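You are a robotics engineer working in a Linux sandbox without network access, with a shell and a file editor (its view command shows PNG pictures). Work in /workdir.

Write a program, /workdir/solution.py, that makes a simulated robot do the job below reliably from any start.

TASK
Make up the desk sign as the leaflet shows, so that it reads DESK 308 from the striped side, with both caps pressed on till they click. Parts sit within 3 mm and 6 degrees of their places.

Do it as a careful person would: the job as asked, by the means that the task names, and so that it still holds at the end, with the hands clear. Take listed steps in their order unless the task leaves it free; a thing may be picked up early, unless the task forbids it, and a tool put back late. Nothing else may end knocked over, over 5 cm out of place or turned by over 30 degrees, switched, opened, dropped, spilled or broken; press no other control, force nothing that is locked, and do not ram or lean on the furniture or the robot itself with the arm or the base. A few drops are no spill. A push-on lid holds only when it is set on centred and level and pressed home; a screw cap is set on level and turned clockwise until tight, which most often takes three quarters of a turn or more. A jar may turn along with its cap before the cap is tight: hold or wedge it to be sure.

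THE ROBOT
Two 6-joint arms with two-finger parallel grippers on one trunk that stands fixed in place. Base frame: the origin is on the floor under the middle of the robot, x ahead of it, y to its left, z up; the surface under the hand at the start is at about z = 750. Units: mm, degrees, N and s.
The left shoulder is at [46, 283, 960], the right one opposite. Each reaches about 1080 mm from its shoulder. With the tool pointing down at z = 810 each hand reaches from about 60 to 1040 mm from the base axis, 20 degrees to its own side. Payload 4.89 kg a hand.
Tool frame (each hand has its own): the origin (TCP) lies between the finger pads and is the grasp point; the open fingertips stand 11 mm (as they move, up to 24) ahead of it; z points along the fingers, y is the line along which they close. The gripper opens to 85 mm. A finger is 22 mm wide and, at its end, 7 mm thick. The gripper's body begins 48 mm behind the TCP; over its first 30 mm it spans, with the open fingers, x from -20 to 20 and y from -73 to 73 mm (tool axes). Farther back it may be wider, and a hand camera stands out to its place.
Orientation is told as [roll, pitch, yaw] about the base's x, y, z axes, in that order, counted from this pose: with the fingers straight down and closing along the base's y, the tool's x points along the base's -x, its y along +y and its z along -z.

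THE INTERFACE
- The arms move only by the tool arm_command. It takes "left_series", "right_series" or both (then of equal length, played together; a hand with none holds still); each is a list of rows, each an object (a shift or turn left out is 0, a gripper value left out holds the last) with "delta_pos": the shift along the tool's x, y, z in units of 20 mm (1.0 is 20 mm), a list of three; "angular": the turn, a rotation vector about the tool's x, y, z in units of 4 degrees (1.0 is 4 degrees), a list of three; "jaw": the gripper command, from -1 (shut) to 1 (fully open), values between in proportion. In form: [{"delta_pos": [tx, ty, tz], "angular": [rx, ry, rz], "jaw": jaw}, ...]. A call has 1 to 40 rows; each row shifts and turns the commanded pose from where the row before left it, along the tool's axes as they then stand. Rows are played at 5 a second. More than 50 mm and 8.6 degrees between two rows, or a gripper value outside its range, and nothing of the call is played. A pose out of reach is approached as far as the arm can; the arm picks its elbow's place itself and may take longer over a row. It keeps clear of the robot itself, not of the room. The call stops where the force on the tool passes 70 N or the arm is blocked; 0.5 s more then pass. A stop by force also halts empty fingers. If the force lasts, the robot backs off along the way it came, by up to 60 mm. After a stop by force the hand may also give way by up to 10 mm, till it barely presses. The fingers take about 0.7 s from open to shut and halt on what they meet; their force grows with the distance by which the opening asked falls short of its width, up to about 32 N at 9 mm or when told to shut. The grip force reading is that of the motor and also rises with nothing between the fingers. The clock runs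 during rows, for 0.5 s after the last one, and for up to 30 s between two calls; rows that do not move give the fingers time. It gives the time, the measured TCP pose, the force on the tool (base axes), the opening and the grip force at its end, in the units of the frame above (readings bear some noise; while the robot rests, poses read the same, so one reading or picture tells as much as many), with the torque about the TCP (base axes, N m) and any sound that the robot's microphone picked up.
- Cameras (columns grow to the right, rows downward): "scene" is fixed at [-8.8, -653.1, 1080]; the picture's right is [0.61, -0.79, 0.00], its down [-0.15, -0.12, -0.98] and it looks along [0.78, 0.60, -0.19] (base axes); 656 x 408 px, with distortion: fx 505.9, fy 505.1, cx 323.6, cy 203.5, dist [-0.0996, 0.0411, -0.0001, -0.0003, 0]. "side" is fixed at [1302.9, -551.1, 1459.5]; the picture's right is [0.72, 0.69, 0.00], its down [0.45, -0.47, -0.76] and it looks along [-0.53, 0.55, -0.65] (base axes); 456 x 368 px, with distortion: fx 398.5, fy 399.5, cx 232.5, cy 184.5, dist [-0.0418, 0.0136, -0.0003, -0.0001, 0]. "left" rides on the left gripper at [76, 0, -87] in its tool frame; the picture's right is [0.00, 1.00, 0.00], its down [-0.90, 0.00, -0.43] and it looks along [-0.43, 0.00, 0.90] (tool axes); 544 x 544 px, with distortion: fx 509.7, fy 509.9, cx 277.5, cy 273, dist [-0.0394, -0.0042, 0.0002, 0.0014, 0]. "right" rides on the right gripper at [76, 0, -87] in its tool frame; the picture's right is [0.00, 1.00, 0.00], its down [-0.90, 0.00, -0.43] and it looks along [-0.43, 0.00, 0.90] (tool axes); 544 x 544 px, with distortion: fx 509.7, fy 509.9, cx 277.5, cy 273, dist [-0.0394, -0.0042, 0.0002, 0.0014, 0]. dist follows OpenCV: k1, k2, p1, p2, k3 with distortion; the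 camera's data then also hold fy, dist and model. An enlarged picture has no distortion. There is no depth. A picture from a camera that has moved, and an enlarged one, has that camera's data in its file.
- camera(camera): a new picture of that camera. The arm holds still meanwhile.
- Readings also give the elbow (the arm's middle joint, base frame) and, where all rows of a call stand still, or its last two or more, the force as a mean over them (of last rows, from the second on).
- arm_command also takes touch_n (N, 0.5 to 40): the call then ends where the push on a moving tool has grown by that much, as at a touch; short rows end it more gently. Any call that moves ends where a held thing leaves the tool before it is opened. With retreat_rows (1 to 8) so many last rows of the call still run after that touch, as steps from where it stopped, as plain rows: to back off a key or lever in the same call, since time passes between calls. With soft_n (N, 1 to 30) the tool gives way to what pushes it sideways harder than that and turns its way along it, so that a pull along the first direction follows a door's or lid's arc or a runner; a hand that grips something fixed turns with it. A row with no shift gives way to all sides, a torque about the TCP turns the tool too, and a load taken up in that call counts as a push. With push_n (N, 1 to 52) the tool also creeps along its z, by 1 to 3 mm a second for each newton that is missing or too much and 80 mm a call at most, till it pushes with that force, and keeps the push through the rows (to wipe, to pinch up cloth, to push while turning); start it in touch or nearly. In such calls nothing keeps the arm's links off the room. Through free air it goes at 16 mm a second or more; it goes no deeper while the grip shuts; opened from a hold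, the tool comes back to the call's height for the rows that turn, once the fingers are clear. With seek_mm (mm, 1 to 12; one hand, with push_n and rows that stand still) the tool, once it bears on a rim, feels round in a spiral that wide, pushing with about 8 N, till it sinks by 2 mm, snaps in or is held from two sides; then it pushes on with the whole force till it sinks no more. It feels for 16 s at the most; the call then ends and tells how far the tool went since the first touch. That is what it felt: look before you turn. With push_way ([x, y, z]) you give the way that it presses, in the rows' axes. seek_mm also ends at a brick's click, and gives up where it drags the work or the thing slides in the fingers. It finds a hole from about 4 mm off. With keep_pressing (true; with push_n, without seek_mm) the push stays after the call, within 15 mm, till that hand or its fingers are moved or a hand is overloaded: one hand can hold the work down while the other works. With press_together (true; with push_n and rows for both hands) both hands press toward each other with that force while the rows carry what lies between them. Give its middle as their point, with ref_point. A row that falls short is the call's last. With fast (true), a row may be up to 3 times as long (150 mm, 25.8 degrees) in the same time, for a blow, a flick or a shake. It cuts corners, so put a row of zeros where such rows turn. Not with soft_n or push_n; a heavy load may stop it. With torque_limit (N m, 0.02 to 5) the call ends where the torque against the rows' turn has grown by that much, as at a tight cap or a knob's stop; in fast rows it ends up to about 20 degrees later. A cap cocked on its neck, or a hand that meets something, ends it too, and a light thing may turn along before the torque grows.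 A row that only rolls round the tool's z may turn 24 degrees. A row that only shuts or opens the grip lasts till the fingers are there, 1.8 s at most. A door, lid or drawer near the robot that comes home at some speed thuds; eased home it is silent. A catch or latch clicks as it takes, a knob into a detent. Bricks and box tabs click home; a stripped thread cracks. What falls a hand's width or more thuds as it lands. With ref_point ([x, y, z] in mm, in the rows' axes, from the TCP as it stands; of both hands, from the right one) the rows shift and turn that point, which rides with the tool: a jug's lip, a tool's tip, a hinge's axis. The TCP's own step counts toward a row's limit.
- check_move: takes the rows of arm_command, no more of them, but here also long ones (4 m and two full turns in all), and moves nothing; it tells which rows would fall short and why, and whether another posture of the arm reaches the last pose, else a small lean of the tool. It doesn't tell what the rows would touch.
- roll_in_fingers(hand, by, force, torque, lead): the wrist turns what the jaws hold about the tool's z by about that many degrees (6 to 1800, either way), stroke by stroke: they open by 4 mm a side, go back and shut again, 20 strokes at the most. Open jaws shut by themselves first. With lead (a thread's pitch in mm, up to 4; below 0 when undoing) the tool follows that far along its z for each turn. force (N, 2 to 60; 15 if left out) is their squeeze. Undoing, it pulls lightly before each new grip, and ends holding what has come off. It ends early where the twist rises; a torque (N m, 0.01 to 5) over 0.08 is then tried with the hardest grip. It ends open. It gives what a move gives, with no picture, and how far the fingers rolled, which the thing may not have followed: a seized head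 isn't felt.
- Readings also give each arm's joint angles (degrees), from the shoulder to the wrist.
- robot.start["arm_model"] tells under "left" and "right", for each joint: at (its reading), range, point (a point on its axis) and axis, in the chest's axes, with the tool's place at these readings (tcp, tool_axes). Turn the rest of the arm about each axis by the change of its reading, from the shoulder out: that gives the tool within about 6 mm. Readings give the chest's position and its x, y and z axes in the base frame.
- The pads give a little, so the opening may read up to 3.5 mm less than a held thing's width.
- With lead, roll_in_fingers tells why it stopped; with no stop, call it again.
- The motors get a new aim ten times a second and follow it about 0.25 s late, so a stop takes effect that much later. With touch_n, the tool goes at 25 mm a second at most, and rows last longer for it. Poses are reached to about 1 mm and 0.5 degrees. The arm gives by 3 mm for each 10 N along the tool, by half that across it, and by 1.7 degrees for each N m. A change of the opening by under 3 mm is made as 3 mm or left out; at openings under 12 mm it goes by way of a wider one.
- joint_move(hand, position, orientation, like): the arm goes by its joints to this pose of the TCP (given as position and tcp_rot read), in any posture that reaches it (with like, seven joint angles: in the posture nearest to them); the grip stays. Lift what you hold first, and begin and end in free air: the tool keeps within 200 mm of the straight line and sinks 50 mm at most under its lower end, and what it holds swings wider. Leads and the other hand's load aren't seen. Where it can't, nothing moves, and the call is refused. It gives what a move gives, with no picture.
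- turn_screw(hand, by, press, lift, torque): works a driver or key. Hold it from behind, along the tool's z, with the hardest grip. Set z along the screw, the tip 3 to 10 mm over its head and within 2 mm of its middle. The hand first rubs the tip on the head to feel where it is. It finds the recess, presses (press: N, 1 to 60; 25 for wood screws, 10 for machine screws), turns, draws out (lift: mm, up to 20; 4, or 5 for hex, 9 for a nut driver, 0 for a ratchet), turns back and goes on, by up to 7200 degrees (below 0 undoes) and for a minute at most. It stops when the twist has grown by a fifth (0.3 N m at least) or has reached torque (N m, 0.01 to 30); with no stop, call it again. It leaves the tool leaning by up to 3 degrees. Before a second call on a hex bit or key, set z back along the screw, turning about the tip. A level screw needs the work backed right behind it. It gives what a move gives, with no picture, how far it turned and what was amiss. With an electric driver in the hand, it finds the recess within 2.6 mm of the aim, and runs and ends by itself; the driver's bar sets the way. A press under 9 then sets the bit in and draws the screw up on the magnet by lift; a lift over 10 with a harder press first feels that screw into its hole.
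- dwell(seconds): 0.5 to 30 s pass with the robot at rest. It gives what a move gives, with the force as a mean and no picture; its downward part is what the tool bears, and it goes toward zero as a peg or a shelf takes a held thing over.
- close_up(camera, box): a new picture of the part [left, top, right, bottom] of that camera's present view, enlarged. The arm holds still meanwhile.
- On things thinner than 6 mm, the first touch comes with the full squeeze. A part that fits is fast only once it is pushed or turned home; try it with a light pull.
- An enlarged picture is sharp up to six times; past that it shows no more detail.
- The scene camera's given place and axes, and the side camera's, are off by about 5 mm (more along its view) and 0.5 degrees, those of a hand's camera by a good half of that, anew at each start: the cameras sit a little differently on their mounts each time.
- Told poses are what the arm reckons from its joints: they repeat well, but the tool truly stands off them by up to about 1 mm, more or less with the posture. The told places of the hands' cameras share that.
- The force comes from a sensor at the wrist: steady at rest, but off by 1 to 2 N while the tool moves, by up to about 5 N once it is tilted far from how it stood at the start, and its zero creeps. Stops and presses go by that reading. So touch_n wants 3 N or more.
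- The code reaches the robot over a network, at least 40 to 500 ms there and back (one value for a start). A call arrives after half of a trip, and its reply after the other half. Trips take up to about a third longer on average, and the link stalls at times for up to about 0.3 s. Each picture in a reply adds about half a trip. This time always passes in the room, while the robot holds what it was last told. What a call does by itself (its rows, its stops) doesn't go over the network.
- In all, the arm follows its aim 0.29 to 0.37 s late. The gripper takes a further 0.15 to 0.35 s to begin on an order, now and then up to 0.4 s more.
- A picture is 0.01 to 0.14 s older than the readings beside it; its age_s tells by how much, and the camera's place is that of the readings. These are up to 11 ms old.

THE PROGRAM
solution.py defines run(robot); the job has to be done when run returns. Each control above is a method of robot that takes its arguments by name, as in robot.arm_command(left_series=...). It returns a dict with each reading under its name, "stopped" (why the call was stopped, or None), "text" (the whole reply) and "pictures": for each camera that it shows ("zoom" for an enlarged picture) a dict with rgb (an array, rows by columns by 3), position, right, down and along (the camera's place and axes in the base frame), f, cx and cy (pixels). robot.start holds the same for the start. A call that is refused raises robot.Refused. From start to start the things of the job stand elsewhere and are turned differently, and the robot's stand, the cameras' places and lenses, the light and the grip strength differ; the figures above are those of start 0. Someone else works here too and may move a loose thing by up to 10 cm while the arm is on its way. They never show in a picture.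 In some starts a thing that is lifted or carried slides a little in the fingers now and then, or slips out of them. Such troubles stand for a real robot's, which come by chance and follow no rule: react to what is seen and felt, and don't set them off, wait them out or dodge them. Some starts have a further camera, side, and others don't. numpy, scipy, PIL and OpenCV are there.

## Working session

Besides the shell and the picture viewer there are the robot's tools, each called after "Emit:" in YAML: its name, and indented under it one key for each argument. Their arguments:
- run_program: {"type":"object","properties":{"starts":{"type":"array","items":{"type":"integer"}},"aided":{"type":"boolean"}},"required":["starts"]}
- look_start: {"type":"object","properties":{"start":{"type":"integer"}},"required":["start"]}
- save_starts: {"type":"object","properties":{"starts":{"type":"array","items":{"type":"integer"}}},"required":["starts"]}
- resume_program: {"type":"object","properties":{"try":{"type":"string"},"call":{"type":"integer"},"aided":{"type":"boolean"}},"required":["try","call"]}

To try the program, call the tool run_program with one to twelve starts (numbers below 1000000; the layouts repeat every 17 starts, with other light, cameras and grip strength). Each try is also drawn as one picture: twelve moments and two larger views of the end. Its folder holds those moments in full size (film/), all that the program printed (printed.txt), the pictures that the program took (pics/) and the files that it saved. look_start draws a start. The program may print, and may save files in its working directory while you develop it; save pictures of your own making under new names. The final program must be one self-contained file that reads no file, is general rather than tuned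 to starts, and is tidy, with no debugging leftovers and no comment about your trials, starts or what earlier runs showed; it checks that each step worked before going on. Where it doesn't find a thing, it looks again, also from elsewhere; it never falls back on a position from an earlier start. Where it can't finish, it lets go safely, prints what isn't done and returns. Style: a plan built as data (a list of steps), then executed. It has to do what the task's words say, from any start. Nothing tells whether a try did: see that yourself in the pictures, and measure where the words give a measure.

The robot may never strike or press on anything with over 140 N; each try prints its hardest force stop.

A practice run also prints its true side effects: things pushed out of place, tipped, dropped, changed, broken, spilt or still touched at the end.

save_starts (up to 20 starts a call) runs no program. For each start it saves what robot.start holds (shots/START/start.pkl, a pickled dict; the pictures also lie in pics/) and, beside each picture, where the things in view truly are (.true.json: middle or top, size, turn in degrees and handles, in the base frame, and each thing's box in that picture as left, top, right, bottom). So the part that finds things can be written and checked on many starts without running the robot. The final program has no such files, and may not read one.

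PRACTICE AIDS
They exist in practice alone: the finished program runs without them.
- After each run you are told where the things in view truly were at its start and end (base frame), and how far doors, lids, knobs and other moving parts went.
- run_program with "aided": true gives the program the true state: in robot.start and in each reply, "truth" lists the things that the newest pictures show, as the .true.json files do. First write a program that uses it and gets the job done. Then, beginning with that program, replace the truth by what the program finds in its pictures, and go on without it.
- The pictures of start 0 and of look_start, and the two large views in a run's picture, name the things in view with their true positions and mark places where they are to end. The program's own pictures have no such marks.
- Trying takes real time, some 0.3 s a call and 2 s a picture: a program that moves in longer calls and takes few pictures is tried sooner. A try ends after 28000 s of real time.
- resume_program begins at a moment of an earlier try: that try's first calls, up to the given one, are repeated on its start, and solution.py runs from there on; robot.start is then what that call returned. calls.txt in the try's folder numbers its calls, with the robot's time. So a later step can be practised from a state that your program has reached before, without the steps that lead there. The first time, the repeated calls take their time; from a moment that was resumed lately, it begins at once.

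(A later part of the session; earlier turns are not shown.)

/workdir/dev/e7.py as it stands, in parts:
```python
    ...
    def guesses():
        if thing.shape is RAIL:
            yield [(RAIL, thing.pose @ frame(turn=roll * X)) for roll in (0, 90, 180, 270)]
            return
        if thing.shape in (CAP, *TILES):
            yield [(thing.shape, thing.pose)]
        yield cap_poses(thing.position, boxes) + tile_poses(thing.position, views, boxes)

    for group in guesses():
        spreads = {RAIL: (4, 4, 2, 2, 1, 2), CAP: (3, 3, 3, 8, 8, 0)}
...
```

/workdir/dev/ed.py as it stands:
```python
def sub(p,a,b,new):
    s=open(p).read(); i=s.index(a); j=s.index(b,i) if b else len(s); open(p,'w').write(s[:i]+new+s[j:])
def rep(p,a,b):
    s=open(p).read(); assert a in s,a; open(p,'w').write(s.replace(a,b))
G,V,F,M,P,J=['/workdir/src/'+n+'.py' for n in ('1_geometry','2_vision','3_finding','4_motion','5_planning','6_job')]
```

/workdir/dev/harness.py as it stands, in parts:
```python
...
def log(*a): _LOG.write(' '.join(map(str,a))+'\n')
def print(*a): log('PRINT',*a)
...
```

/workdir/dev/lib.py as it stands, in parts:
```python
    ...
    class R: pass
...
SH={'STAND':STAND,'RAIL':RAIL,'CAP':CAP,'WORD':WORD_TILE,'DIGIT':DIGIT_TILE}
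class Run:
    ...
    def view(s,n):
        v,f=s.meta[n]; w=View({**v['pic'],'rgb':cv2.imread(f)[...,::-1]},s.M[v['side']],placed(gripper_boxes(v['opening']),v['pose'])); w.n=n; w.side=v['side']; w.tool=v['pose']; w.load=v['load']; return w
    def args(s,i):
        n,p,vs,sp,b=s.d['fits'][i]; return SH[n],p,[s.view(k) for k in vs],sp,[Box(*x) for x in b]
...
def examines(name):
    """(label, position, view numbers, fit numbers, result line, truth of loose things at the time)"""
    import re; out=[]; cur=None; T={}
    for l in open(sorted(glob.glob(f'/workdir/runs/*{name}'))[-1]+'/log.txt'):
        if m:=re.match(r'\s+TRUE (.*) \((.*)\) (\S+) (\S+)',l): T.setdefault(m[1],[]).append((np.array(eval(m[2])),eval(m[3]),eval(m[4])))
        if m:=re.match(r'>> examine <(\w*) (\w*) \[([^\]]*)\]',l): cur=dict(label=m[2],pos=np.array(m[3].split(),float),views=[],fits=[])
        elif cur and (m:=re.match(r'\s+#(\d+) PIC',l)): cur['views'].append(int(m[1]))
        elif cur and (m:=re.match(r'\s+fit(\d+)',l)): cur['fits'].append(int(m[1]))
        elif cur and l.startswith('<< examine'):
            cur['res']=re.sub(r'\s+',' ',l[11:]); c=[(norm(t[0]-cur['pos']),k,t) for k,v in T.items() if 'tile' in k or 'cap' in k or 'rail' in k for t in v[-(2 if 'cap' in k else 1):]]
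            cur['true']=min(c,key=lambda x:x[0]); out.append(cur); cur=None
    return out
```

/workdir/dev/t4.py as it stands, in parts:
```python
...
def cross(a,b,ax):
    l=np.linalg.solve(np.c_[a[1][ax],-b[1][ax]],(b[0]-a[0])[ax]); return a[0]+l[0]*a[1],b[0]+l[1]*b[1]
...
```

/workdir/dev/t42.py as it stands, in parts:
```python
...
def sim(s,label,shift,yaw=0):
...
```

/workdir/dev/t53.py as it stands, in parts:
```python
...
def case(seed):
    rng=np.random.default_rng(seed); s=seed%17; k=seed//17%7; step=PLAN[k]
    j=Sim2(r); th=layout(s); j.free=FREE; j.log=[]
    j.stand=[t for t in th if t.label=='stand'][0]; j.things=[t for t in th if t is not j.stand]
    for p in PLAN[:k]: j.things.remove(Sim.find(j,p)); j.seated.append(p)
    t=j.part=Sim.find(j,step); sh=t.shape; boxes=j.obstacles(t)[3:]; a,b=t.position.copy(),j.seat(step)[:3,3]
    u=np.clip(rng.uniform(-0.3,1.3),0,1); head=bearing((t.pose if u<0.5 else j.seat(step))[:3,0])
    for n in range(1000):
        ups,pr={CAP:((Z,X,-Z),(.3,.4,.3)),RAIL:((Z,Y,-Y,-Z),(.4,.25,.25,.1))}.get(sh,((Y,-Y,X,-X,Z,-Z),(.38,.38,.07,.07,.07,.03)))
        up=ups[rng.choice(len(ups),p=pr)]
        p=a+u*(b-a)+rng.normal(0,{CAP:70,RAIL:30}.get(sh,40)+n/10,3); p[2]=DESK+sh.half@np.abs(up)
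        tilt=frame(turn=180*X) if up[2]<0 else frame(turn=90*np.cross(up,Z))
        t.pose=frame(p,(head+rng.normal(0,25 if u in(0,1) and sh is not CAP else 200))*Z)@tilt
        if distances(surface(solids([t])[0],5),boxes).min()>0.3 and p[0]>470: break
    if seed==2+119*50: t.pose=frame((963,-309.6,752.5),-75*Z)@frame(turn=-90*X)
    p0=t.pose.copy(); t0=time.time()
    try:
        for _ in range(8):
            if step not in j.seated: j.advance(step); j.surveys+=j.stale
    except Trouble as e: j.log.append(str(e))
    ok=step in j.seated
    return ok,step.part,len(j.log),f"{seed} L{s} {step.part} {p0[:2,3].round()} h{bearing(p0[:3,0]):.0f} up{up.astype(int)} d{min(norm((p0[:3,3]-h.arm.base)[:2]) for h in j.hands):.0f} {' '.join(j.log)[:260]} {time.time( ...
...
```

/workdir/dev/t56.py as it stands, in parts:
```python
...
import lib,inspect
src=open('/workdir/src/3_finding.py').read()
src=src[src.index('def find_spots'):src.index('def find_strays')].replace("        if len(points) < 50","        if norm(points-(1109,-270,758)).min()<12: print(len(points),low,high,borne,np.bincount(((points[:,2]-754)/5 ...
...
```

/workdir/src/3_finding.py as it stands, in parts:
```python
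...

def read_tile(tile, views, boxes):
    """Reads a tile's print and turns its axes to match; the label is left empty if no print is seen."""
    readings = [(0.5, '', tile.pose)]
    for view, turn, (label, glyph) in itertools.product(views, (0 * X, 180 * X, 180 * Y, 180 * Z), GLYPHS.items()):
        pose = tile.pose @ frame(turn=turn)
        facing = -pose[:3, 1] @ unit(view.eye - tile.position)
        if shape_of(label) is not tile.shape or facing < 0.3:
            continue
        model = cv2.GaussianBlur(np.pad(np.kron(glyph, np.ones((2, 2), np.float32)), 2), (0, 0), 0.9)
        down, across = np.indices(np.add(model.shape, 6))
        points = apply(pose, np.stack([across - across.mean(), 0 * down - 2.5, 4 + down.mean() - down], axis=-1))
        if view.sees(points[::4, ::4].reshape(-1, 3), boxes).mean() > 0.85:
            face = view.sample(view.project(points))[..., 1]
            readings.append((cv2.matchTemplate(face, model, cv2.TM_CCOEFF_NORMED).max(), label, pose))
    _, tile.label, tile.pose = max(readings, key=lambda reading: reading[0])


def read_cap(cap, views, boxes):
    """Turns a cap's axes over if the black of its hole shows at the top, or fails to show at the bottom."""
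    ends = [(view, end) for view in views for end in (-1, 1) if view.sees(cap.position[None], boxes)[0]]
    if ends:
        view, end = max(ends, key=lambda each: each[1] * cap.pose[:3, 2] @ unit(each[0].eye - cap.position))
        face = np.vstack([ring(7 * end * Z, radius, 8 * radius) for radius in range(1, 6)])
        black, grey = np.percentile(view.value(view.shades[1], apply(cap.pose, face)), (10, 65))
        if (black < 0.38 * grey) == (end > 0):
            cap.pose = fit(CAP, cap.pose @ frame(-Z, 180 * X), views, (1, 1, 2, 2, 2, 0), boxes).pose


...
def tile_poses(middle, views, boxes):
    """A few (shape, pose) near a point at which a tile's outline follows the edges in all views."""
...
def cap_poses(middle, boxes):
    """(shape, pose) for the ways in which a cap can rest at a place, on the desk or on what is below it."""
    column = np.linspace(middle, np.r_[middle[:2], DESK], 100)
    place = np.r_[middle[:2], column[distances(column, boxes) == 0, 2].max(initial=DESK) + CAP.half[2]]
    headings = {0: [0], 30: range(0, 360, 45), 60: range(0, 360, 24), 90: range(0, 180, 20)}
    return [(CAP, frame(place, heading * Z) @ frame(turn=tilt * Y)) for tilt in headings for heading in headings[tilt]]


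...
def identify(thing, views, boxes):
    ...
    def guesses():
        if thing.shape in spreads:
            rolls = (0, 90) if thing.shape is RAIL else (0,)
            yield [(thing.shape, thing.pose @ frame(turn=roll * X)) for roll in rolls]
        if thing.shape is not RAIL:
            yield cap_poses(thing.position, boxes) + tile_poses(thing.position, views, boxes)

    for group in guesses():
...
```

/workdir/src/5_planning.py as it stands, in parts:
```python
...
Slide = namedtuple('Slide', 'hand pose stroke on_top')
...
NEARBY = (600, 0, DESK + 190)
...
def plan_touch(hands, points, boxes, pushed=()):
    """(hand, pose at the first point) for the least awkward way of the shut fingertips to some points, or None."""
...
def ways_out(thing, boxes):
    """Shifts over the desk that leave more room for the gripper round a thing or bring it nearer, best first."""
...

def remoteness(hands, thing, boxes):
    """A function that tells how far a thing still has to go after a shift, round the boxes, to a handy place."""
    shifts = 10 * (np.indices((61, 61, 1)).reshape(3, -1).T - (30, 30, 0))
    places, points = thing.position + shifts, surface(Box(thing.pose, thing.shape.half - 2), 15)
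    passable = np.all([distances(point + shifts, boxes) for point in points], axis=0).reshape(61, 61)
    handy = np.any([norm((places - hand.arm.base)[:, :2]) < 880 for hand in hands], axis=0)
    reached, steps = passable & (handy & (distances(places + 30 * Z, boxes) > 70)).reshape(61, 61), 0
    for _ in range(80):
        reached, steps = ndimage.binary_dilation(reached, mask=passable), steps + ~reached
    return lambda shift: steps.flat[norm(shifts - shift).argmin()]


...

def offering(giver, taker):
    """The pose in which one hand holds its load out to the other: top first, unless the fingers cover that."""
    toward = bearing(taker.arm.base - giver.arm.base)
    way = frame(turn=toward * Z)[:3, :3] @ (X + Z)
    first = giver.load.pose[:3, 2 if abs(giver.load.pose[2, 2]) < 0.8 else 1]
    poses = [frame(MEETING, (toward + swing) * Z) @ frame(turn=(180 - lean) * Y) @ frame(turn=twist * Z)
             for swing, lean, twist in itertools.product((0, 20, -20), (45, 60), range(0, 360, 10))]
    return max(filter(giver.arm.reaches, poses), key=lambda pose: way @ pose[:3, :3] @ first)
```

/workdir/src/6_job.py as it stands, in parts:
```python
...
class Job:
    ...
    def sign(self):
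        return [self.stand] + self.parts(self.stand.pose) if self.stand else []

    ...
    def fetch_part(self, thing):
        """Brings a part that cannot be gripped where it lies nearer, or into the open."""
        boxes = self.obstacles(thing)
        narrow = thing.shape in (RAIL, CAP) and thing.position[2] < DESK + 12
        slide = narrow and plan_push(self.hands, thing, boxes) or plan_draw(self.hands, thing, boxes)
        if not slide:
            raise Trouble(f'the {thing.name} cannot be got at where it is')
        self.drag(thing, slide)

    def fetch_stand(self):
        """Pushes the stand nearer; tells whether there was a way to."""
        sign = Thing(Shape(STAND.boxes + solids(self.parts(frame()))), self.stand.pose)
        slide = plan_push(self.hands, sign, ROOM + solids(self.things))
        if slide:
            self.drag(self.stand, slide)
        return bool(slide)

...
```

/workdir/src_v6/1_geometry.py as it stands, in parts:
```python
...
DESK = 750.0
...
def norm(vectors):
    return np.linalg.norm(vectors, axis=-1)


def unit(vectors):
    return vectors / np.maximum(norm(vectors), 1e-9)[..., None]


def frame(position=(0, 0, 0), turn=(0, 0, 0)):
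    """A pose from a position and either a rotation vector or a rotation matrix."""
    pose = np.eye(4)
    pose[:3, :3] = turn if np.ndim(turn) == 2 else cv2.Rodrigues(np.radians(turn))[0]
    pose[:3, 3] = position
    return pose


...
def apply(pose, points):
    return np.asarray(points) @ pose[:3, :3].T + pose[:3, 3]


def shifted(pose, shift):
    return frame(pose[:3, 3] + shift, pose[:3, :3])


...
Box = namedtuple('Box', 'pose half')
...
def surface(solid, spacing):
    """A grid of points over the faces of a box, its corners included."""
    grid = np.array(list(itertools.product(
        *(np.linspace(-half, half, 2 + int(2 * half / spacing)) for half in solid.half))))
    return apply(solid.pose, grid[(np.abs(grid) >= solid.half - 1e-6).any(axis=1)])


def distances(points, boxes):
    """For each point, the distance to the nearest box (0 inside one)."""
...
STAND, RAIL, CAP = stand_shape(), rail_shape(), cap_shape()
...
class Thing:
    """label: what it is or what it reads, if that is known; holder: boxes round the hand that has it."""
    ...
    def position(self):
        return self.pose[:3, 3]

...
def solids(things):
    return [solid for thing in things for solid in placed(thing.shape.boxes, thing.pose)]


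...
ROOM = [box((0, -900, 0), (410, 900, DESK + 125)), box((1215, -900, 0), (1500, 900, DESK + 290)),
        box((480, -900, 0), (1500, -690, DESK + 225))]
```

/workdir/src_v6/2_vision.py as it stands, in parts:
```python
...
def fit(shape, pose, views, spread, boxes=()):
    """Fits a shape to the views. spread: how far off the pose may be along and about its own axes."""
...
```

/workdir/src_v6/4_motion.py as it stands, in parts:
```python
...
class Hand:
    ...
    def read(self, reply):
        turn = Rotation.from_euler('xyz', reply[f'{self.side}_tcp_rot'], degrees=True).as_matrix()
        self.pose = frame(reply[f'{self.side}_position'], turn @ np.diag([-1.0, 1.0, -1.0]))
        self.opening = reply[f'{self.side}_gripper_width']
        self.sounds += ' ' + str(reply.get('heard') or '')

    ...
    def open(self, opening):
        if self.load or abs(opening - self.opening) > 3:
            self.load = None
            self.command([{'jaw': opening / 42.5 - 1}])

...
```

View /workdir/pics/m1.png

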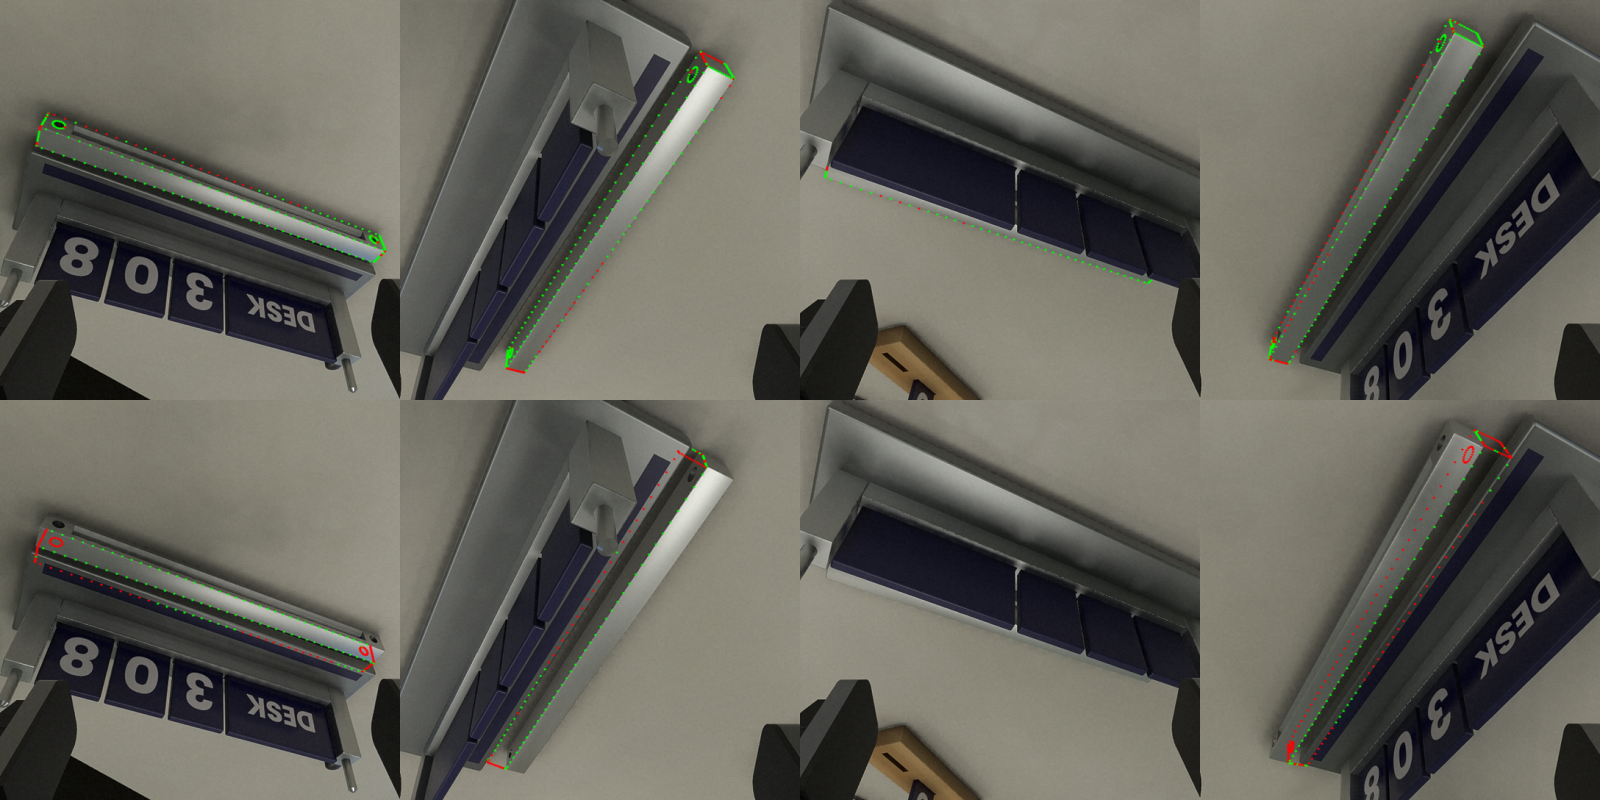

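```bash
cd /workdir/dev && cat > e67.py <<'E'
from ed import *
rep(F,'''        if thing.shape in spreads:
            rolls = (0, 90) if thing.shape is RAIL else (0,)
            yield [(thing.shape, thing.pose @ frame(turn=roll * X)) for roll in rolls]
        if thing.shape is not RAIL:
            yield cap_poses(thing.position, boxes) + tile_poses(thing.position, views, boxes)
''','''        if thing.shape is RAIL:
            asides = np.outer((0, 13, -13), np.cross(Z, thing.pose[:3, 0]))
            yield [(RAIL, shifted(thing.pose, aside) @ frame(turn=roll * X)) for aside in asides for roll in (0, 90)]
            return
        if thing.shape in spreads:
            yield [(thing.shape, thing.pose)]
        yield cap_poses(thing.position, boxes) + tile_poses(thing.position, views, boxes)
''')
sub(P,"def remoteness(","def offering(",'''def ways_round(hands, thing, boxes):
    """The ways out that bring a thing nearer, round the boxes, to an open place within easy reach; best first."""
    shifts = 10 * (np.indices((61, 61, 1)).reshape(3, -1).T - (30, 30, 0))
    places, points = thing.position + shifts, surface(Box(thing.pose, thing.shape.half - 2), 15)
    passable = np.all([distances(point + shifts, boxes) for point in points], axis=0).reshape(61, 61)
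    handy = np.any([norm((places - hand.arm.base)[:, :2]) < 880 for hand in hands], axis=0)
    reached, steps = passable & (handy & (distances(places + 30 * Z, boxes) > 70)).reshape(61, 61), 0
    for _ in range(80):
        reached, steps = ndimage.binary_dilation(reached, mask=passable), steps + ~reached

    def remaining(shift):
        return steps.flat[norm(shifts - shift).argmin()]

    return [shift for shift in sorted(ways_out(thing, boxes), key=remaining) if remaining(shift) <= remaining(0)]


def plan_push(hands, thing, shifts, boxes):
    """A way to push a cap, or a long thing sideways at its middle or near an end, by one of the shifts; or None."""
    half = thing.shape.half
    shifts = [shift for shift in shifts if thing.shape is CAP or abs(unit(shift) @ thing.pose[:3, 0]) < 0.42]
    for offset, shift in itertools.product((0, -0.7, 0.7), shifts):
        behind = apply(thing.pose, offset * half * X) - (half[1] + 25) * unit(shift)
        behind[2], stroke = DESK + 9, shift + 10 * unit(shift)
        touch = plan_touch(hands, np.linspace(behind, behind + stroke, 3), boxes, solids([thing]))
        if touch:
            return Slide(*touch, stroke, False)
    return None


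def plan_draw(hands, thing, shifts, boxes):
    """A way to draw a light thing along under the fingertips, by one of the shifts; None if there is none."""
    top = thing.position + (thing.shape.half / np.maximum(np.abs(thing.pose[2, :3]), 0.01)).min() * Z
    for shift in shifts:
        touch = plan_touch(hands, np.linspace(top, top + shift, 3) + 8 * Z, boxes)
        if touch:
            return Slide(*touch, shift, True)
    return None


''')
rep(J,'''        narrow = thing.shape in (RAIL, CAP) and thing.position[2] < DESK + 12
        slide = narrow and plan_push(self.hands, thing, boxes) or plan_draw(self.hands, thing, boxes)
''','''        shifts = ways_round(self.hands, thing, boxes)[:14]
        narrow = thing.shape in (RAIL, CAP) and thing.position[2] < DESK + 12
        slide = narrow and plan_push(self.hands, thing, shifts, boxes) or plan_draw(self.hands, thing, shifts, boxes)
''')
rep(J,'''        slide = plan_push(self.hands, sign, ROOM + solids(self.things))
''','''        boxes = ROOM + solids(self.things)
        shifts = [shift for shift in ways_out(sign, boxes) if shift @ (NEARBY - sign.position) > 0]
        slide = plan_push(self.hands, sign, shifts, boxes)
''')
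E
python e67.py; python - <<'E'
s=open('/workdir/dev/t53.py').read()
s=s.replace("    p0=t.pose.copy()","    if seed==6+68+119*50: t.pose=frame((702.3,70.6,758),121.7*Z)@frame(turn=-90*X)\n    if seed==6+68+119*51: t.pose=frame((694,64.3,758),121*Z)@frame(turn=-90*X)\n    if seed==6+102+119*51: t.pose=frame((722,-86,757.8),32*Z)@frame(turn=-90*Y)\n    p0=t.pose.copy()")
open('/workdir/dev/t53.py','w').write(s)
E
export OMP_NUM_THREADS=1 OPENBLAS_NUM_THREADS=1; time timeout 400 python t53.py "[6024,6143,6177,5952,93,247,201,123,183]" v; python -c "
from t42 import *
print(sim(13,'stand',(53,-65,0))[1]); print(sim(2,'rail',(73,2,0),2)[1])"
```

```text
True 6024 L6 rail [702.  71.] h122 up[ 0 -1  0] d731 [rail TOP l0 x0 [60.  0.]] HO l0 105s
True 6143 L6 rail [694.  64.] h121 up[0 0 1] d727 [rail TOP r0 x0 [55. 23.]] HO l0 83s
True 6177 L6 cap [722. -86.] h32 up[0 0 1] d742 [cap push r33 x1 [65. 27.]] r0LAY r60 34s
True 5952 L2 DESK [ 963. -310.] h-75 up[1 0 0] d910 [DESK TOP r9 x0 [ 42. -42.]] [DESK TOP r9 x0 [ -0. -60.]] [DESK TOP r9 x-0 [ -0. -60.]] r30LAY HO r5 30s
True 93 L8 cap [983. 104.] h74 up[1 0 0] d975 [cap push l30 x1 [-65.  27.]] [cap push l12 x1 [-65.  27.]] l0LAY l45 29s
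True 247 L9 DESK [984.  57.] h93 up[ 0 -1  0] d993 [DESK TOP l21 x-0 [-55.  23.]] HO r5H r5 7s
True 201 L14 rail [928.  24.] h54 up[0 1 0] d955 [rail TOP l12 x0 [-23. -55.]] HO l0 22s
True 123 L4 DESK [987. -43.] h-104 up[1 0 0] d1001 [DESK TOP r24 x50 [ -0. -60.]] [DESK TOP r21 x25 [-23. -55.]] r5LAY l35 38s
True 183 L13 8 [954.   4.] h111 up[-1  0  0] d986 [8 TOP l21 x-26 [ 0. 60.]] [8 TOP l15 x-26 [-23.  55.]] l45H r20 47s
Counter({('rail', True): 3, ('DESK', True): 3, ('cap', True): 2, ('8', True): 1}) moves 3.7777777777777777
[]
13 stand [ 53 -65] ok | [stand push r18 x-25 [-65.  27.]] r0 | r0 | l20 | l0H r10 | r0 | r0 | l5 9s
2 rail [73  2] ok | [rail push r39 x0 [-70.   0.]] r45 4s
real	3m32.:00s
user	6m21.426s
sys	0m6.833s
```

```bash
cd /workdir && for s in 142 145 147 148; do f=runs/039_start$s/log.txt; for n in $(grep -n "TROUBLE in grasp" $f | cut -d: -f1); do echo "== $s"; sed -n "$((n-17)),$((n))p" $f | grep -E "grasp|fit|TRUE|stopped" | cut -c1-200; done; done; f=runs/039_start142/log.txt; a=$(grep -n "NOTE DROP 3" $f | cut -d: -f1); b=$(grep -n "TROUBLE in show" $f | head -1 | cut -d: -f1); sed -n "$a,${b}p" $f | grep -E "<< examine|TRUE number three|NOTE" | cut -c1-140
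```

```text
== 142
   fit889 DIGIT [727, 729, 731] [849.8  -1.9 752.7][149.5   1.  -89.5] d [-0.  -0.2  0.1] [0.5 0.5 1. ] sup 0.85 0.73 n 207
>> grasp move(right grip [  0.  -21.7   0. ][-90. -90.   0.] to False) <DIGIT 8 [849.8  -1.9 752.5][149.5   0.  -90. ]> 
   fit890 DIGIT [735] [849.9  -2.1 752.5][149.9   0.  -90. ] d [-0.2 -0.   0. ] [-0.  -0.4 -0. ] sup 0.94 0.87 n 68
   fit891 DIGIT [735] [849.9  -2.1 752.5][149.9   0.  -90. ] d [-0.2  0.   0. ] [-0.  -0.4 -0. ] sup 0.94 0.87 n 68
      TRUE number eight tile (819.0, 70.0, 752.0) 149.0 90
   fit892 DIGIT [739] [849.7  -2.  752.5][149.9   0.  -90. ] d [0.2 0.  0. ] [0. 0. 0.] sup 0.00 0.00 n 70
NOTE TROUBLE in grasp the 8 tile did not come between the fingers
== 145
   fit795 CAP [675, 677, 679, 681] [767.3 -27.3 757.3][ 81.2 -88.6   0.3] d [-0.5  0.1 -0. ] [-0.3  1.4 -0. ] sup 0.96 0.95 n 193
>> grasp move(right grip [ 21.8   0.  -12. ][  0. -90.   0.] to [674.   46.  757.8][ 30. -90.   0.]) <CAP cap [767.3 -27.3 757.8][ 81.5 -90.   -0. ]> 
   fit796 CAP [684] [767.2 -27.4 757.8][ 81.5 -90.   -0. ] d [0.  0.1 0.1] [0. 0. 0.] sup 1.00 0.98 n 60
   fit797 CAP [684] [767.2 -27.4 757.8][ 81.5 -90.   -0. ] d [0.  0.1 0.1] [0. 0. 0.] sup 1.00 0.98 n 60
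   fit798 CAP [688] [767.2 -27.4 757.8][ 81.5 -90.   -0. ] d [0. 0. 0.] [0. 0. 0.] sup 0.00 0.00 n 0
NOTE TROUBLE in grasp the cap did not come between the fingers
== 145
   fit861 CAP [744, 746, 748, 750] [767.1 -27.3 757.6][ 81.4 -87.7  -0.3] d [-0.2  0.1 -0.2] [-0.2  2.3  0. ] sup 0.93 0.91 n 194
>> grasp move(right grip [ 21.8   0.  -12. ][  0. -90.   0.] to [674.   46.  757.8][ 30. -90.   0.]) <CAP cap [767.1 -27.3 757.8][ 81.1 -90.    0. ]> 
   fit862 CAP [753] [767.2 -27.7 757.8][ 81.1 -90.    0. ] d [ 0.  -0.2  0.3] [0. 0. 0.] sup 1.00 0.97 n 56
   fit863 CAP [753] [767.2 -27.7 757.8][ 81.1 -90.    0. ] d [ 0.  -0.2  0.3] [0. 0. 0.] sup 1.00 0.97 n 56
   fit864 CAP [757] [767.2 -27.7 757.8][ 81.1 -90.    0. ] d [0. 0. 0.] [0. 0. 0.] sup 0.00 0.00 n 0
NOTE TROUBLE in grasp the cap did not come between the fingers
== 147
   fit530 CAP [651, 653, 655] [ 685.9 -315.   758. ][-15.5  88.6 173.5] d [-0.3 -0.3  1.4] [-11.    1.4   0. ] sup 0.96 0.93 n 210
>> grasp move(right grip [20.2  0.  16.3][  0.  60. 180.] to [727.7 217.3 839.8][-136.4    0.     0. ]) <CAP cap [ 687.6 -315.3  757.8][170.6 -90.    0. ]> 
   fit531 CAP [658] [ 687.3 -315.4  757.8][170.6 -90.    0. ] d [ 0.   0.2 -0.3] [0. 0. 0.] sup 0.88 0.85 n 84
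   fit532 CAP [658] [ 687.3 -315.4  757.8][170.6 -90.    0. ] d [ 0.   0.2 -0.3] [0. 0. 0.] sup 0.88 0.85 n 84
      TRUE post cap (703.0, -368.0, 758.0) 13.0 88
      TRUE post cap (792.0, -424.0, 758.0) 97.0 0
   fit533 CAP [662] [ 686.9 -317.8  757.8][170.6 -90.    0. ] d [0.  2.4 0. ] [0. 0. 0.] sup 0.00 0.00 n 76
NOTE TROUBLE in grasp the cap did not come between the fingers
== 148
>> grasp move(left grip [20.2  0.  16.3][180. -60. 180.] to [726.2  35.  839.8][60.9  0.   0. ]) <CAP cap [ 704.6 -134.   757.8][-13.8 -90.    0. ]> 
   fit538 CAP [689] [ 704.5 -134.8  757.8][-13.8 -90.    0. ] d [ 0.  -0.8 -0.1] [0. 0. 0.] sup 0.91 0.71 n 70
   fit539 CAP [689] [ 704.5 -134.8  757.8][-13.8 -90.    0. ] d [ 0.  -0.8 -0.1] [0. 0. 0.] sup 0.91 0.71 n 70
      TRUE post cap (677.0, -91.0, 758.0) 27.0 89
      TRUE post cap (947.0, 38.0, 840.0) 85.0 0
   fit540 CAP [693] [ 703.7 -138.2  757.8][-13.8 -90.    0. ] d [ 0.  -3.5  0. ] [0. 0. 0.] sup 0.00 0.00 n 70
NOTE TROUBLE in grasp the cap did not come between the fingers
NOTE DROP 3 [ 826. -344.  857.]
NOTE TROUBLE in insert dropped for test
<< examine True <DIGIT  [ 879.1 -264.9  752.5][-170.7    0.    90. ]> cpu 5.8
<< examine True <DIGIT  [ 879.3 -264.9  752.5][-170.7   -0.    90. ]> cpu 0.3
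<< examine True <DIGIT 6 [ 879.1 -264.7  752.5][  9.4  -0.  -90. ]> cpu 0.4
<< examine False <  [1105.6  -15.1  756.1][0. 0. 0.]> cpu 6.2
<< examine False <  [1097.  -496.2  755. ][0. 0. 0.]> cpu 5.7
<< examine False <  [704.6  -8.  769.5][0. 0. 0.]> cpu 5.8
<< examine False <  [1197.2  -15.2  757. ][0. 0. 0.]> cpu 4.0
<< examine False <  [655.8  76.3 769. ][0. 0. 0.]> cpu 6.4
<< examine False <  [1210.9  -86.8  754.8][0. 0. 0.]> cpu 4.0
<< examine False <  [ 806.8 -267.1  774.1][0. 0. 0.]> cpu 5.3
<< examine False <  [636.7  58.4 808.1][0. 0. 0.]> cpu 6.5
<< examine False <  [641.6  68.  794. ][0. 0. 0.]> cpu 6.1
<< examine False <  [585.3 116.  774.6][0. 0. 0.]> cpu 5.7
<< examine False <  [ 810.9 -272.6  774. ][0. 0. 0.]> cpu 5.8
<< examine True <DIGIT 6 [ 790.3 -199.9  784. ][-74.9   0.   -0. ]> cpu 5.9
<< examine True <DIGIT 6 [ 790.6 -200.1  784. ][-74.4  -0.    0. ]> cpu 0.2
<< examine True <DIGIT 0 [880.5 147.  784. ][-102.4   -0.     0. ]> cpu 0.2
<< examine True <DIGIT 6 [ 790.6 -199.9  784. ][-74.3  -0.    0. ]> cpu 0.2
<< examine True <DIGIT 5 [892.9 200.4 784. ][-102.4    0.    -0. ]> cpu 0.3
<< examine True <DIGIT 8 [905.1 254.2 784. ][-102.5   -0.    -0. ]> cpu 0.2
NOTE TROUBLE in advance the 3 was not found
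<< examine True <DIGIT  [ 879.4 -264.7  752.5][-170.7    0.   -90. ]> cpu 5.7
<< examine True <DIGIT  [ 878.9 -264.8  752.5][-170.8    0.   -90. ]> cpu 0.4
<< examine True <DIGIT  [ 879.1 -264.8  752.5][-171.   -0.  -90.]> cpu 0.4
      TRUE number three tile (879.0, -265.0, 753.0) -171.0 90
      TRUE number three tile (879.0, -265.0, 781.0) -171.0 90
      TRUE number three tile (709.0, 16.0, 922.0) 0.0 135
NOTE heard thud
      TRUE number three tile (824.0, 185.0, 761.0) -91.0 73
NOTE TROUBLE in show the 3 tile slipped out of the fingers
```

```bash
cd /workdir/dev && sed -n '/^def examines/,$p' lib.py; cat > t62.py <<'E'
from lib import *
import lib,re
from multiprocessing import Pool
src=open('/workdir/src/3_finding.py').read()
src=src[src.index('def read_tile'):src.index('def read_cap')].replace("    _, tile.label, tile.pose = max(readings, key=lambda reading: reading[0])","    return readings[1:]").replace(".max(), label, pose))",".max(), label, pose, view.n, face[3:-3,3:-3].std()/face.mean(), facing))")
exec(src)
def go(name):
    r=Run(name); out=[]; L=open(r.dir+'/log.txt').read().split('\n'); last=None
    for l in L:
        if m:=re.match(r'\s+fit(\d+) ',l): last=int(m[1])
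        if m:=re.match(r'<< examine True <(WORD|DIGIT) (\w*) \[(.*?)\]\[(.*?)\]>',l):
            P=frame([float(x) for x in m[3].split()],Rotation.from_euler('ZYX',[float(x) for x in m[4].split()],degrees=True).as_matrix())
            sh,p,vs,sp,b=r.args(last); R=sorted(read_tile(Thing(SH[m[1]],P),vs,b),key=lambda x:-x[0])
            if R:
                other=[x[0] for x in R if x[1]!=R[0][1]]
                flip=[x[0] for x in R if x[1]==R[0][1] and x[2][:3,2]@R[0][2][:3,2]<0]
                out.append((round(float(R[0][0]),2),round(float(max(other,default=0)),2),round(float(max(flip,default=0)),2),R[0][1],m[2],name,R[0][3],round(float(R[0][4]),2),round(float(R[0][5]),2)))
    return out
names=[os.path.basename(d) for d in sorted(glob.glob('/workdir/runs/039_start*'))]+['037_start130','037_start131','037_start132','037_start135','038_start139','038_start140']
with Pool(2) as P: out=sum(P.map(go,names,1),[])
pickle.dump(out,open('reads.pkl','wb'))
print(np.histogram([o[0] for o in out],np.arange(0,1.01,0.05))[0])
for o in sorted(out):
    if 0.42<o[0]<0.8 or o[0]>0.5 and o[0]-max(o[1:3])<0.04: print(*o)
E
export OMP_NUM_THREADS=1 OPENBLAS_NUM_THREADS=1; time python t62.py
```

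```text
def examines(name):
    """(label, position, view numbers, fit numbers, result line, truth of loose things at the time)"""
    import re; out=[]; cur=None; T={}
    for l in open(sorted(glob.glob(f'/workdir/runs/*{name}'))[-1]+'/log.txt'):
        if m:=re.match(r'\s+TRUE (.*) \((.*)\) (\S+) (\S+)',l): T.setdefault(m[1],[]).append((np.array(eval(m[2])),eval(m[3]),eval(m[4])))
        if m:=re.match(r'>> examine <(\w*) (\w*) \[([^\]]*)\]',l): cur=dict(label=m[2],pos=np.array(m[3].split(),float),views=[],fits=[])
        elif cur and (m:=re.match(r'\s+#(\d+) PIC',l)): cur['views'].append(int(m[1]))
        elif cur and (m:=re.match(r'\s+fit(\d+)',l)): cur['fits'].append(int(m[1]))
        elif cur and l.startswith('<< examine'):
            cur['res']=re.sub(r'\s+',' ',l[11:]); c=[(norm(t[0]-cur['pos']),k,t) for k,v in T.items() if 'tile' in k or 'cap' in k or 'rail' in k for t in v[-(2 if 'cap' in k else 1):]]
            cur['true']=min(c,key=lambda x:x[0]); out.append(cur); cur=None
    return out
[  2   2  27  17   9   7   6   1   1   1   1   0   0   0   0   0   1  46 128   0]
0.48 0.47 0.45 8  039_start142 211 0.02 0.74
0.54 0.53 0.51 6 6 039_start142 219 0.02 0.74
real	0m16.153s
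user	0m27.582s
sys	0m0.371s
```

```bash
cd /workdir && wc -l src/*.py && cat build.sh && grep -n "def grasp" -A75 src/6_job.py
```

```text
  290 src/1_geometry.py
  252 src/2_vision.py
  353 src/3_finding.py
  291 src/4_motion.py
  234 src/5_planning.py
  529 src/6_job.py
 1949 total
#!/bin/bash
# build.sh [extra dev files...]  -> solution.py
cd /workdir
python3 - "$@" <<'PY'
import glob,sys
parts=[open(f).read().rstrip('\n') for f in sorted(glob.glob('src/[0-9]*.py'))+sys.argv[1:]]
open('solution.py','w').write('\n\n\n'.join(parts)+'\n')
PY
python3 -m py_compile solution.py && wc -l solution.py; rm -rf __pycache__
python3 -u dev/smoke.py
236:    def grasp(self, move, thing, boxes):
237-        """Takes hold of a thing, looking before and after the approach. At a tile's edges it feels its way down."""
238-        hand, shape = move.hand, thing.shape
239-        self.busy, thing.pose = hand, move.start
240-        ready = drawn_back(thing.pose @ move.grip @ frame(-STAND_OFF * Z), shape.half @ np.abs(move.grip[:3, 0]))
241-        asides = np.outer((-40, 40, 0), ready[:3, 1]) * (-1) ** self.surveys
242-        self.go(hand, hand.lookout(ready, asides, thing.corners, boxes))
243-        hand.open(move.opening)
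244-        view, spread = hand.look(thing.corners), level_spread(thing.pose, 4, 0 if shape is CAP else 2)
245-        found = max((fit(shape, thing.pose, [view], share * spread, boxes) for share in (0.25, 1)), key=quality)
246-        if found.support < 0.4:
247-            raise Trouble(f'the {thing.name} is not where it was')
248-        if found.weakest > 0.4:
249-            thing.pose = found.pose
250-        grasp = thing.pose @ move.grip
251-        touched = hand.feel(grasp @ frame(-STAND_OFF * Z), force=7, pace=10) or hand.feel(grasp, force=7)
252-        hand.follow([], settle=1)
253-        spread = np.r_[3 * np.abs(move.grip[:3, 1]).round(), 0, 0, 0]
254-        found = fit(shape, thing.pose, [hand.look(thing.corners)], spread, boxes)
255-        if touched or found.support < 0.35 or norm(found.pose[:3, 3] - thing.position) > 2:
256-            hand.move(hand.aim @ frame(-STAND_OFF * Z))
257-            raise Trouble(f'the {thing.name} did not come between the fingers')
258-        width = grip_width(shape, move.grip)
259-        if shape in TILES and abs(move.grip[1, 1]) < 0.5:
260-            hand.open(width + 7)
261-            hand.feel(grasp @ frame(7 * Z), force=3, pace=1.5)
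262-        held = inverse(hand.pose) @ thing.pose
263-        hand.shut()
264-        if not -3.5 < hand.opening - width < 2 or hand.opening < 2:
265-            hand.let_go(move.opening - hand.opening)
266-            raise Trouble(f'the fingers did not close on the {thing.name}')
267-        held = turned(held, np.degrees(np.cross((held @ move.grip)[:3, 1], Y)), held[:3, 3])
268-        hand.load = Thing(shape, shifted(held, -held[1, 3] * Y), thing.label)
269-
270-    def swing(self, hand):
271-        """Swings a rail that binds on one pin about that pin, so that its higher end drops over the other."""
272-        rail = hand.held().pose
273-        pin = apply(rail, -np.sign(rail[2, 0]) * PIN * X)
274-        askew = (bearing(self.stand.pose[:3, 0]) - bearing(rail[:3, 0]) + 90) % 180 - 90
275-        angles = np.r_[np.linspace(0, askew, 8), askew + 0.8 * np.sin(np.linspace(0, 2 * np.pi, 16))]
276-        hand.push(4, [turned(frame(), angle * Z, pin) for angle in angles])
277-
278-    def pick(self, move, thing):
279-        self.grasp(move, thing, self.obstacles(thing))
280-        self.things.remove(thing)
281-        if not move.hand.lift():
282-            if thing.shape is RAIL and thing.position[2] > DESK + 70:
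283-                self.swing(move.hand)
284-            move.hand.let_go()
285-            raise Trouble(f'the {thing.name} was stuck')
286-
287-    def show(self, giver, taker):
288-        """Holds the load out for the other hand's camera, to read it and to learn just how it is held."""
289-        self.go(giver, offering(giver, taker))
290-        thing, facing = giver.held(), bearing(giver.arm.base - taker.arm.base)
291-        sights = [(facing + turn, tilt, 190 + thing.shape.half[0]) for turn, tilt in ((-45, 65), (0, 78), (45, 65))]
292-        views = self.circle([taker], thing, sights)
293-        found = fit(thing.shape, thing.pose, views, (4, 4, 4, 4, 2, 4), thing.holder)
294-        if found.support < 0.45 or found.weakest < 0.3:
295-            raise Trouble(f'the {thing.name} was not seen in the fingers')
296-        thing.pose = found.pose
297-        if not thing.label:
298-            read_tile(thing, views, [])
299-        giver.load = Thing(thing.shape, inverse(giver.pose) @ thing.pose, thing.label)
300-
301-    def hand_over(self, giver, step):
302-        """Passes a part to the other hand; gives that hand's move."""
303-        taker = next(hand for hand in self.hands if hand is not giver)
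304-        self.show(giver, taker)
305-        if norm(turn_of(inverse(giver.pose) @ offering(giver, taker))) > 30:
306-            self.show(giver, taker)
307-        thing, boxes = giver.held(), self.obstacles(giver)
308-        move = (self.plan_seating([taker], thing, step, boxes)
309-                or plan_halt([taker], thing, self.seating(step), self.free, boxes))
310-        if not move:
311-            raise Trouble(f'the {thing.name} cannot be handed over')
```

```bash
cd /workdir && grep -n "def read_tile" -A50 src/*.py; grep -n "read_tile" src/*.py
```

```text
src/3_finding.py:203:def read_tile(tile, views, boxes):
src/3_finding.py-204-    """Reads a tile's print and turns its axes to match; the label is left empty if no print is seen."""
src/3_finding.py-205-    readings = [(0.5, '', tile.pose)]
src/3_finding.py-206-    for view, turn, (label, glyph) in itertools.product(views, (0 * X, 180 * X, 180 * Y, 180 * Z), GLYPHS.items()):
src/3_finding.py-207-        pose = tile.pose @ frame(turn=turn)
src/3_finding.py-208-        facing = -pose[:3, 1] @ unit(view.eye - tile.position)
src/3_finding.py-209-        if shape_of(label) is not tile.shape or facing < 0.3:
src/3_finding.py-210-            continue
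src/3_finding.py-211-        model = cv2.GaussianBlur(np.pad(np.kron(glyph, np.ones((2, 2), np.float32)), 2), (0, 0), 0.9)
src/3_finding.py-212-        down, across = np.indices(np.add(model.shape, 6))
src/3_finding.py-213-        points = apply(pose, np.stack([across - across.mean(), 0 * down - 2.5, 4 + down.mean() - down], axis=-1))
src/3_finding.py-214-        if view.sees(points[::4, ::4].reshape(-1, 3), boxes).mean() > 0.85:
src/3_finding.py-215-            face = view.sample(view.project(points))[..., 1]
src/3_finding.py-216-            readings.append((cv2.matchTemplate(face, model, cv2.TM_CCOEFF_NORMED).max(), label, pose))
src/3_finding.py-217-    _, tile.label, tile.pose = max(readings, key=lambda reading: reading[0])
src/3_finding.py-218-
src/3_finding.py-219-
src/3_finding.py-220-def read_cap(cap, views, boxes):
src/3_finding.py-221-    """Turns a cap's axes over if the black of its hole shows at the top, or fails to show at the bottom."""
src/3_finding.py-222-    ends = [(view, end) for view in views for end in (-1, 1) if view.sees(cap.position[None], boxes)[0]]
src/3_finding.py-223-    if ends:
src/3_finding.py-224-        view, end = max(ends, key=lambda each: each[1] * cap.pose[:3, 2] @ unit(each[0].eye - cap.position))
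src/3_finding.py-225-        face = np.vstack([ring(7 * end * Z, radius, 8 * radius) for radius in range(1, 6)])
src/3_finding.py-226-        black, grey = np.percentile(view.value(view.shades[1], apply(cap.pose, face)), (10, 65))
src/3_finding.py-227-        if (black < 0.38 * grey) == (end > 0):
src/3_finding.py-228-            cap.pose = fit(CAP, cap.pose @ frame(-Z, 180 * X), views, (1, 1, 2, 2, 2, 0), boxes).pose
src/3_finding.py-229-
src/3_finding.py-230-
src/3_finding.py-231-def read_rail(rail, views, boxes):
src/3_finding.py-232-    """Turns a rail's axes over if the dark line of its groove shows at the top, or fails to show at the bottom."""
src/3_finding.py-233-    along, across = np.meshgrid(np.arange(-90, 91, 4.0), np.arange(-6, 6.1, 0.5))
src/3_finding.py-234-    upright = 0
src/3_finding.py-235-    for view, end in itertools.product(views, (-1, 1)):
src/3_finding.py-236-        points = apply(rail.pose, np.stack([along, across, 0 * along + 7 * end], axis=-1))
src/3_finding.py-237-        seen = view.sees(points[12], boxes)
src/3_finding.py-238-        if seen.sum() > 10 and end * rail.pose[:3, 2] @ unit(view.eye - rail.position) > 0.3:
src/3_finding.py-239-            profile = np.median(view.value(view.shades[1], points[:, seen]), axis=1)
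src/3_finding.py-240-            middle = np.abs(across[:, 0]) < 3.8
src/3_finding.py-241-            upright += end * (profile[middle].min() / np.median(profile[~middle]) - 0.78)
src/3_finding.py-242-    if upright < 0:
src/3_finding.py-243-        rail.pose = rail.pose @ frame(turn=180 * X)
src/3_finding.py-244-
src/3_finding.py-245-
src/3_finding.py-246-def may_be_tile(shape, pose, views, boxes):
src/3_finding.py-247-    """Whether a tile at this pose would be mostly outside the boxes, where the views show some navy."""
src/3_finding.py-248-    faces = surface(Box(pose, 0.85 * shape.half), 6)
src/3_finding.py-249-    share, count = darkness(faces, views, [view.navy for view in views], boxes)
src/3_finding.py-250-    return share @ count > 0.17 * count.sum() and np.mean(distances(faces, boxes) == 0) < 0.33
src/3_finding.py-251-
src/3_finding.py-252-
src/3_finding.py-253-def tile_poses(middle, views, boxes):
src/3_finding.py:139:                read_tile(tile, views, boxes)
src/3_finding.py:203:def read_tile(tile, views, boxes):
src/3_finding.py:343:            {RAIL: read_rail, CAP: read_cap}.get(shape, read_tile)(thing, views, boxes)
src/6_job.py:298:            read_tile(thing, views, [])
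```

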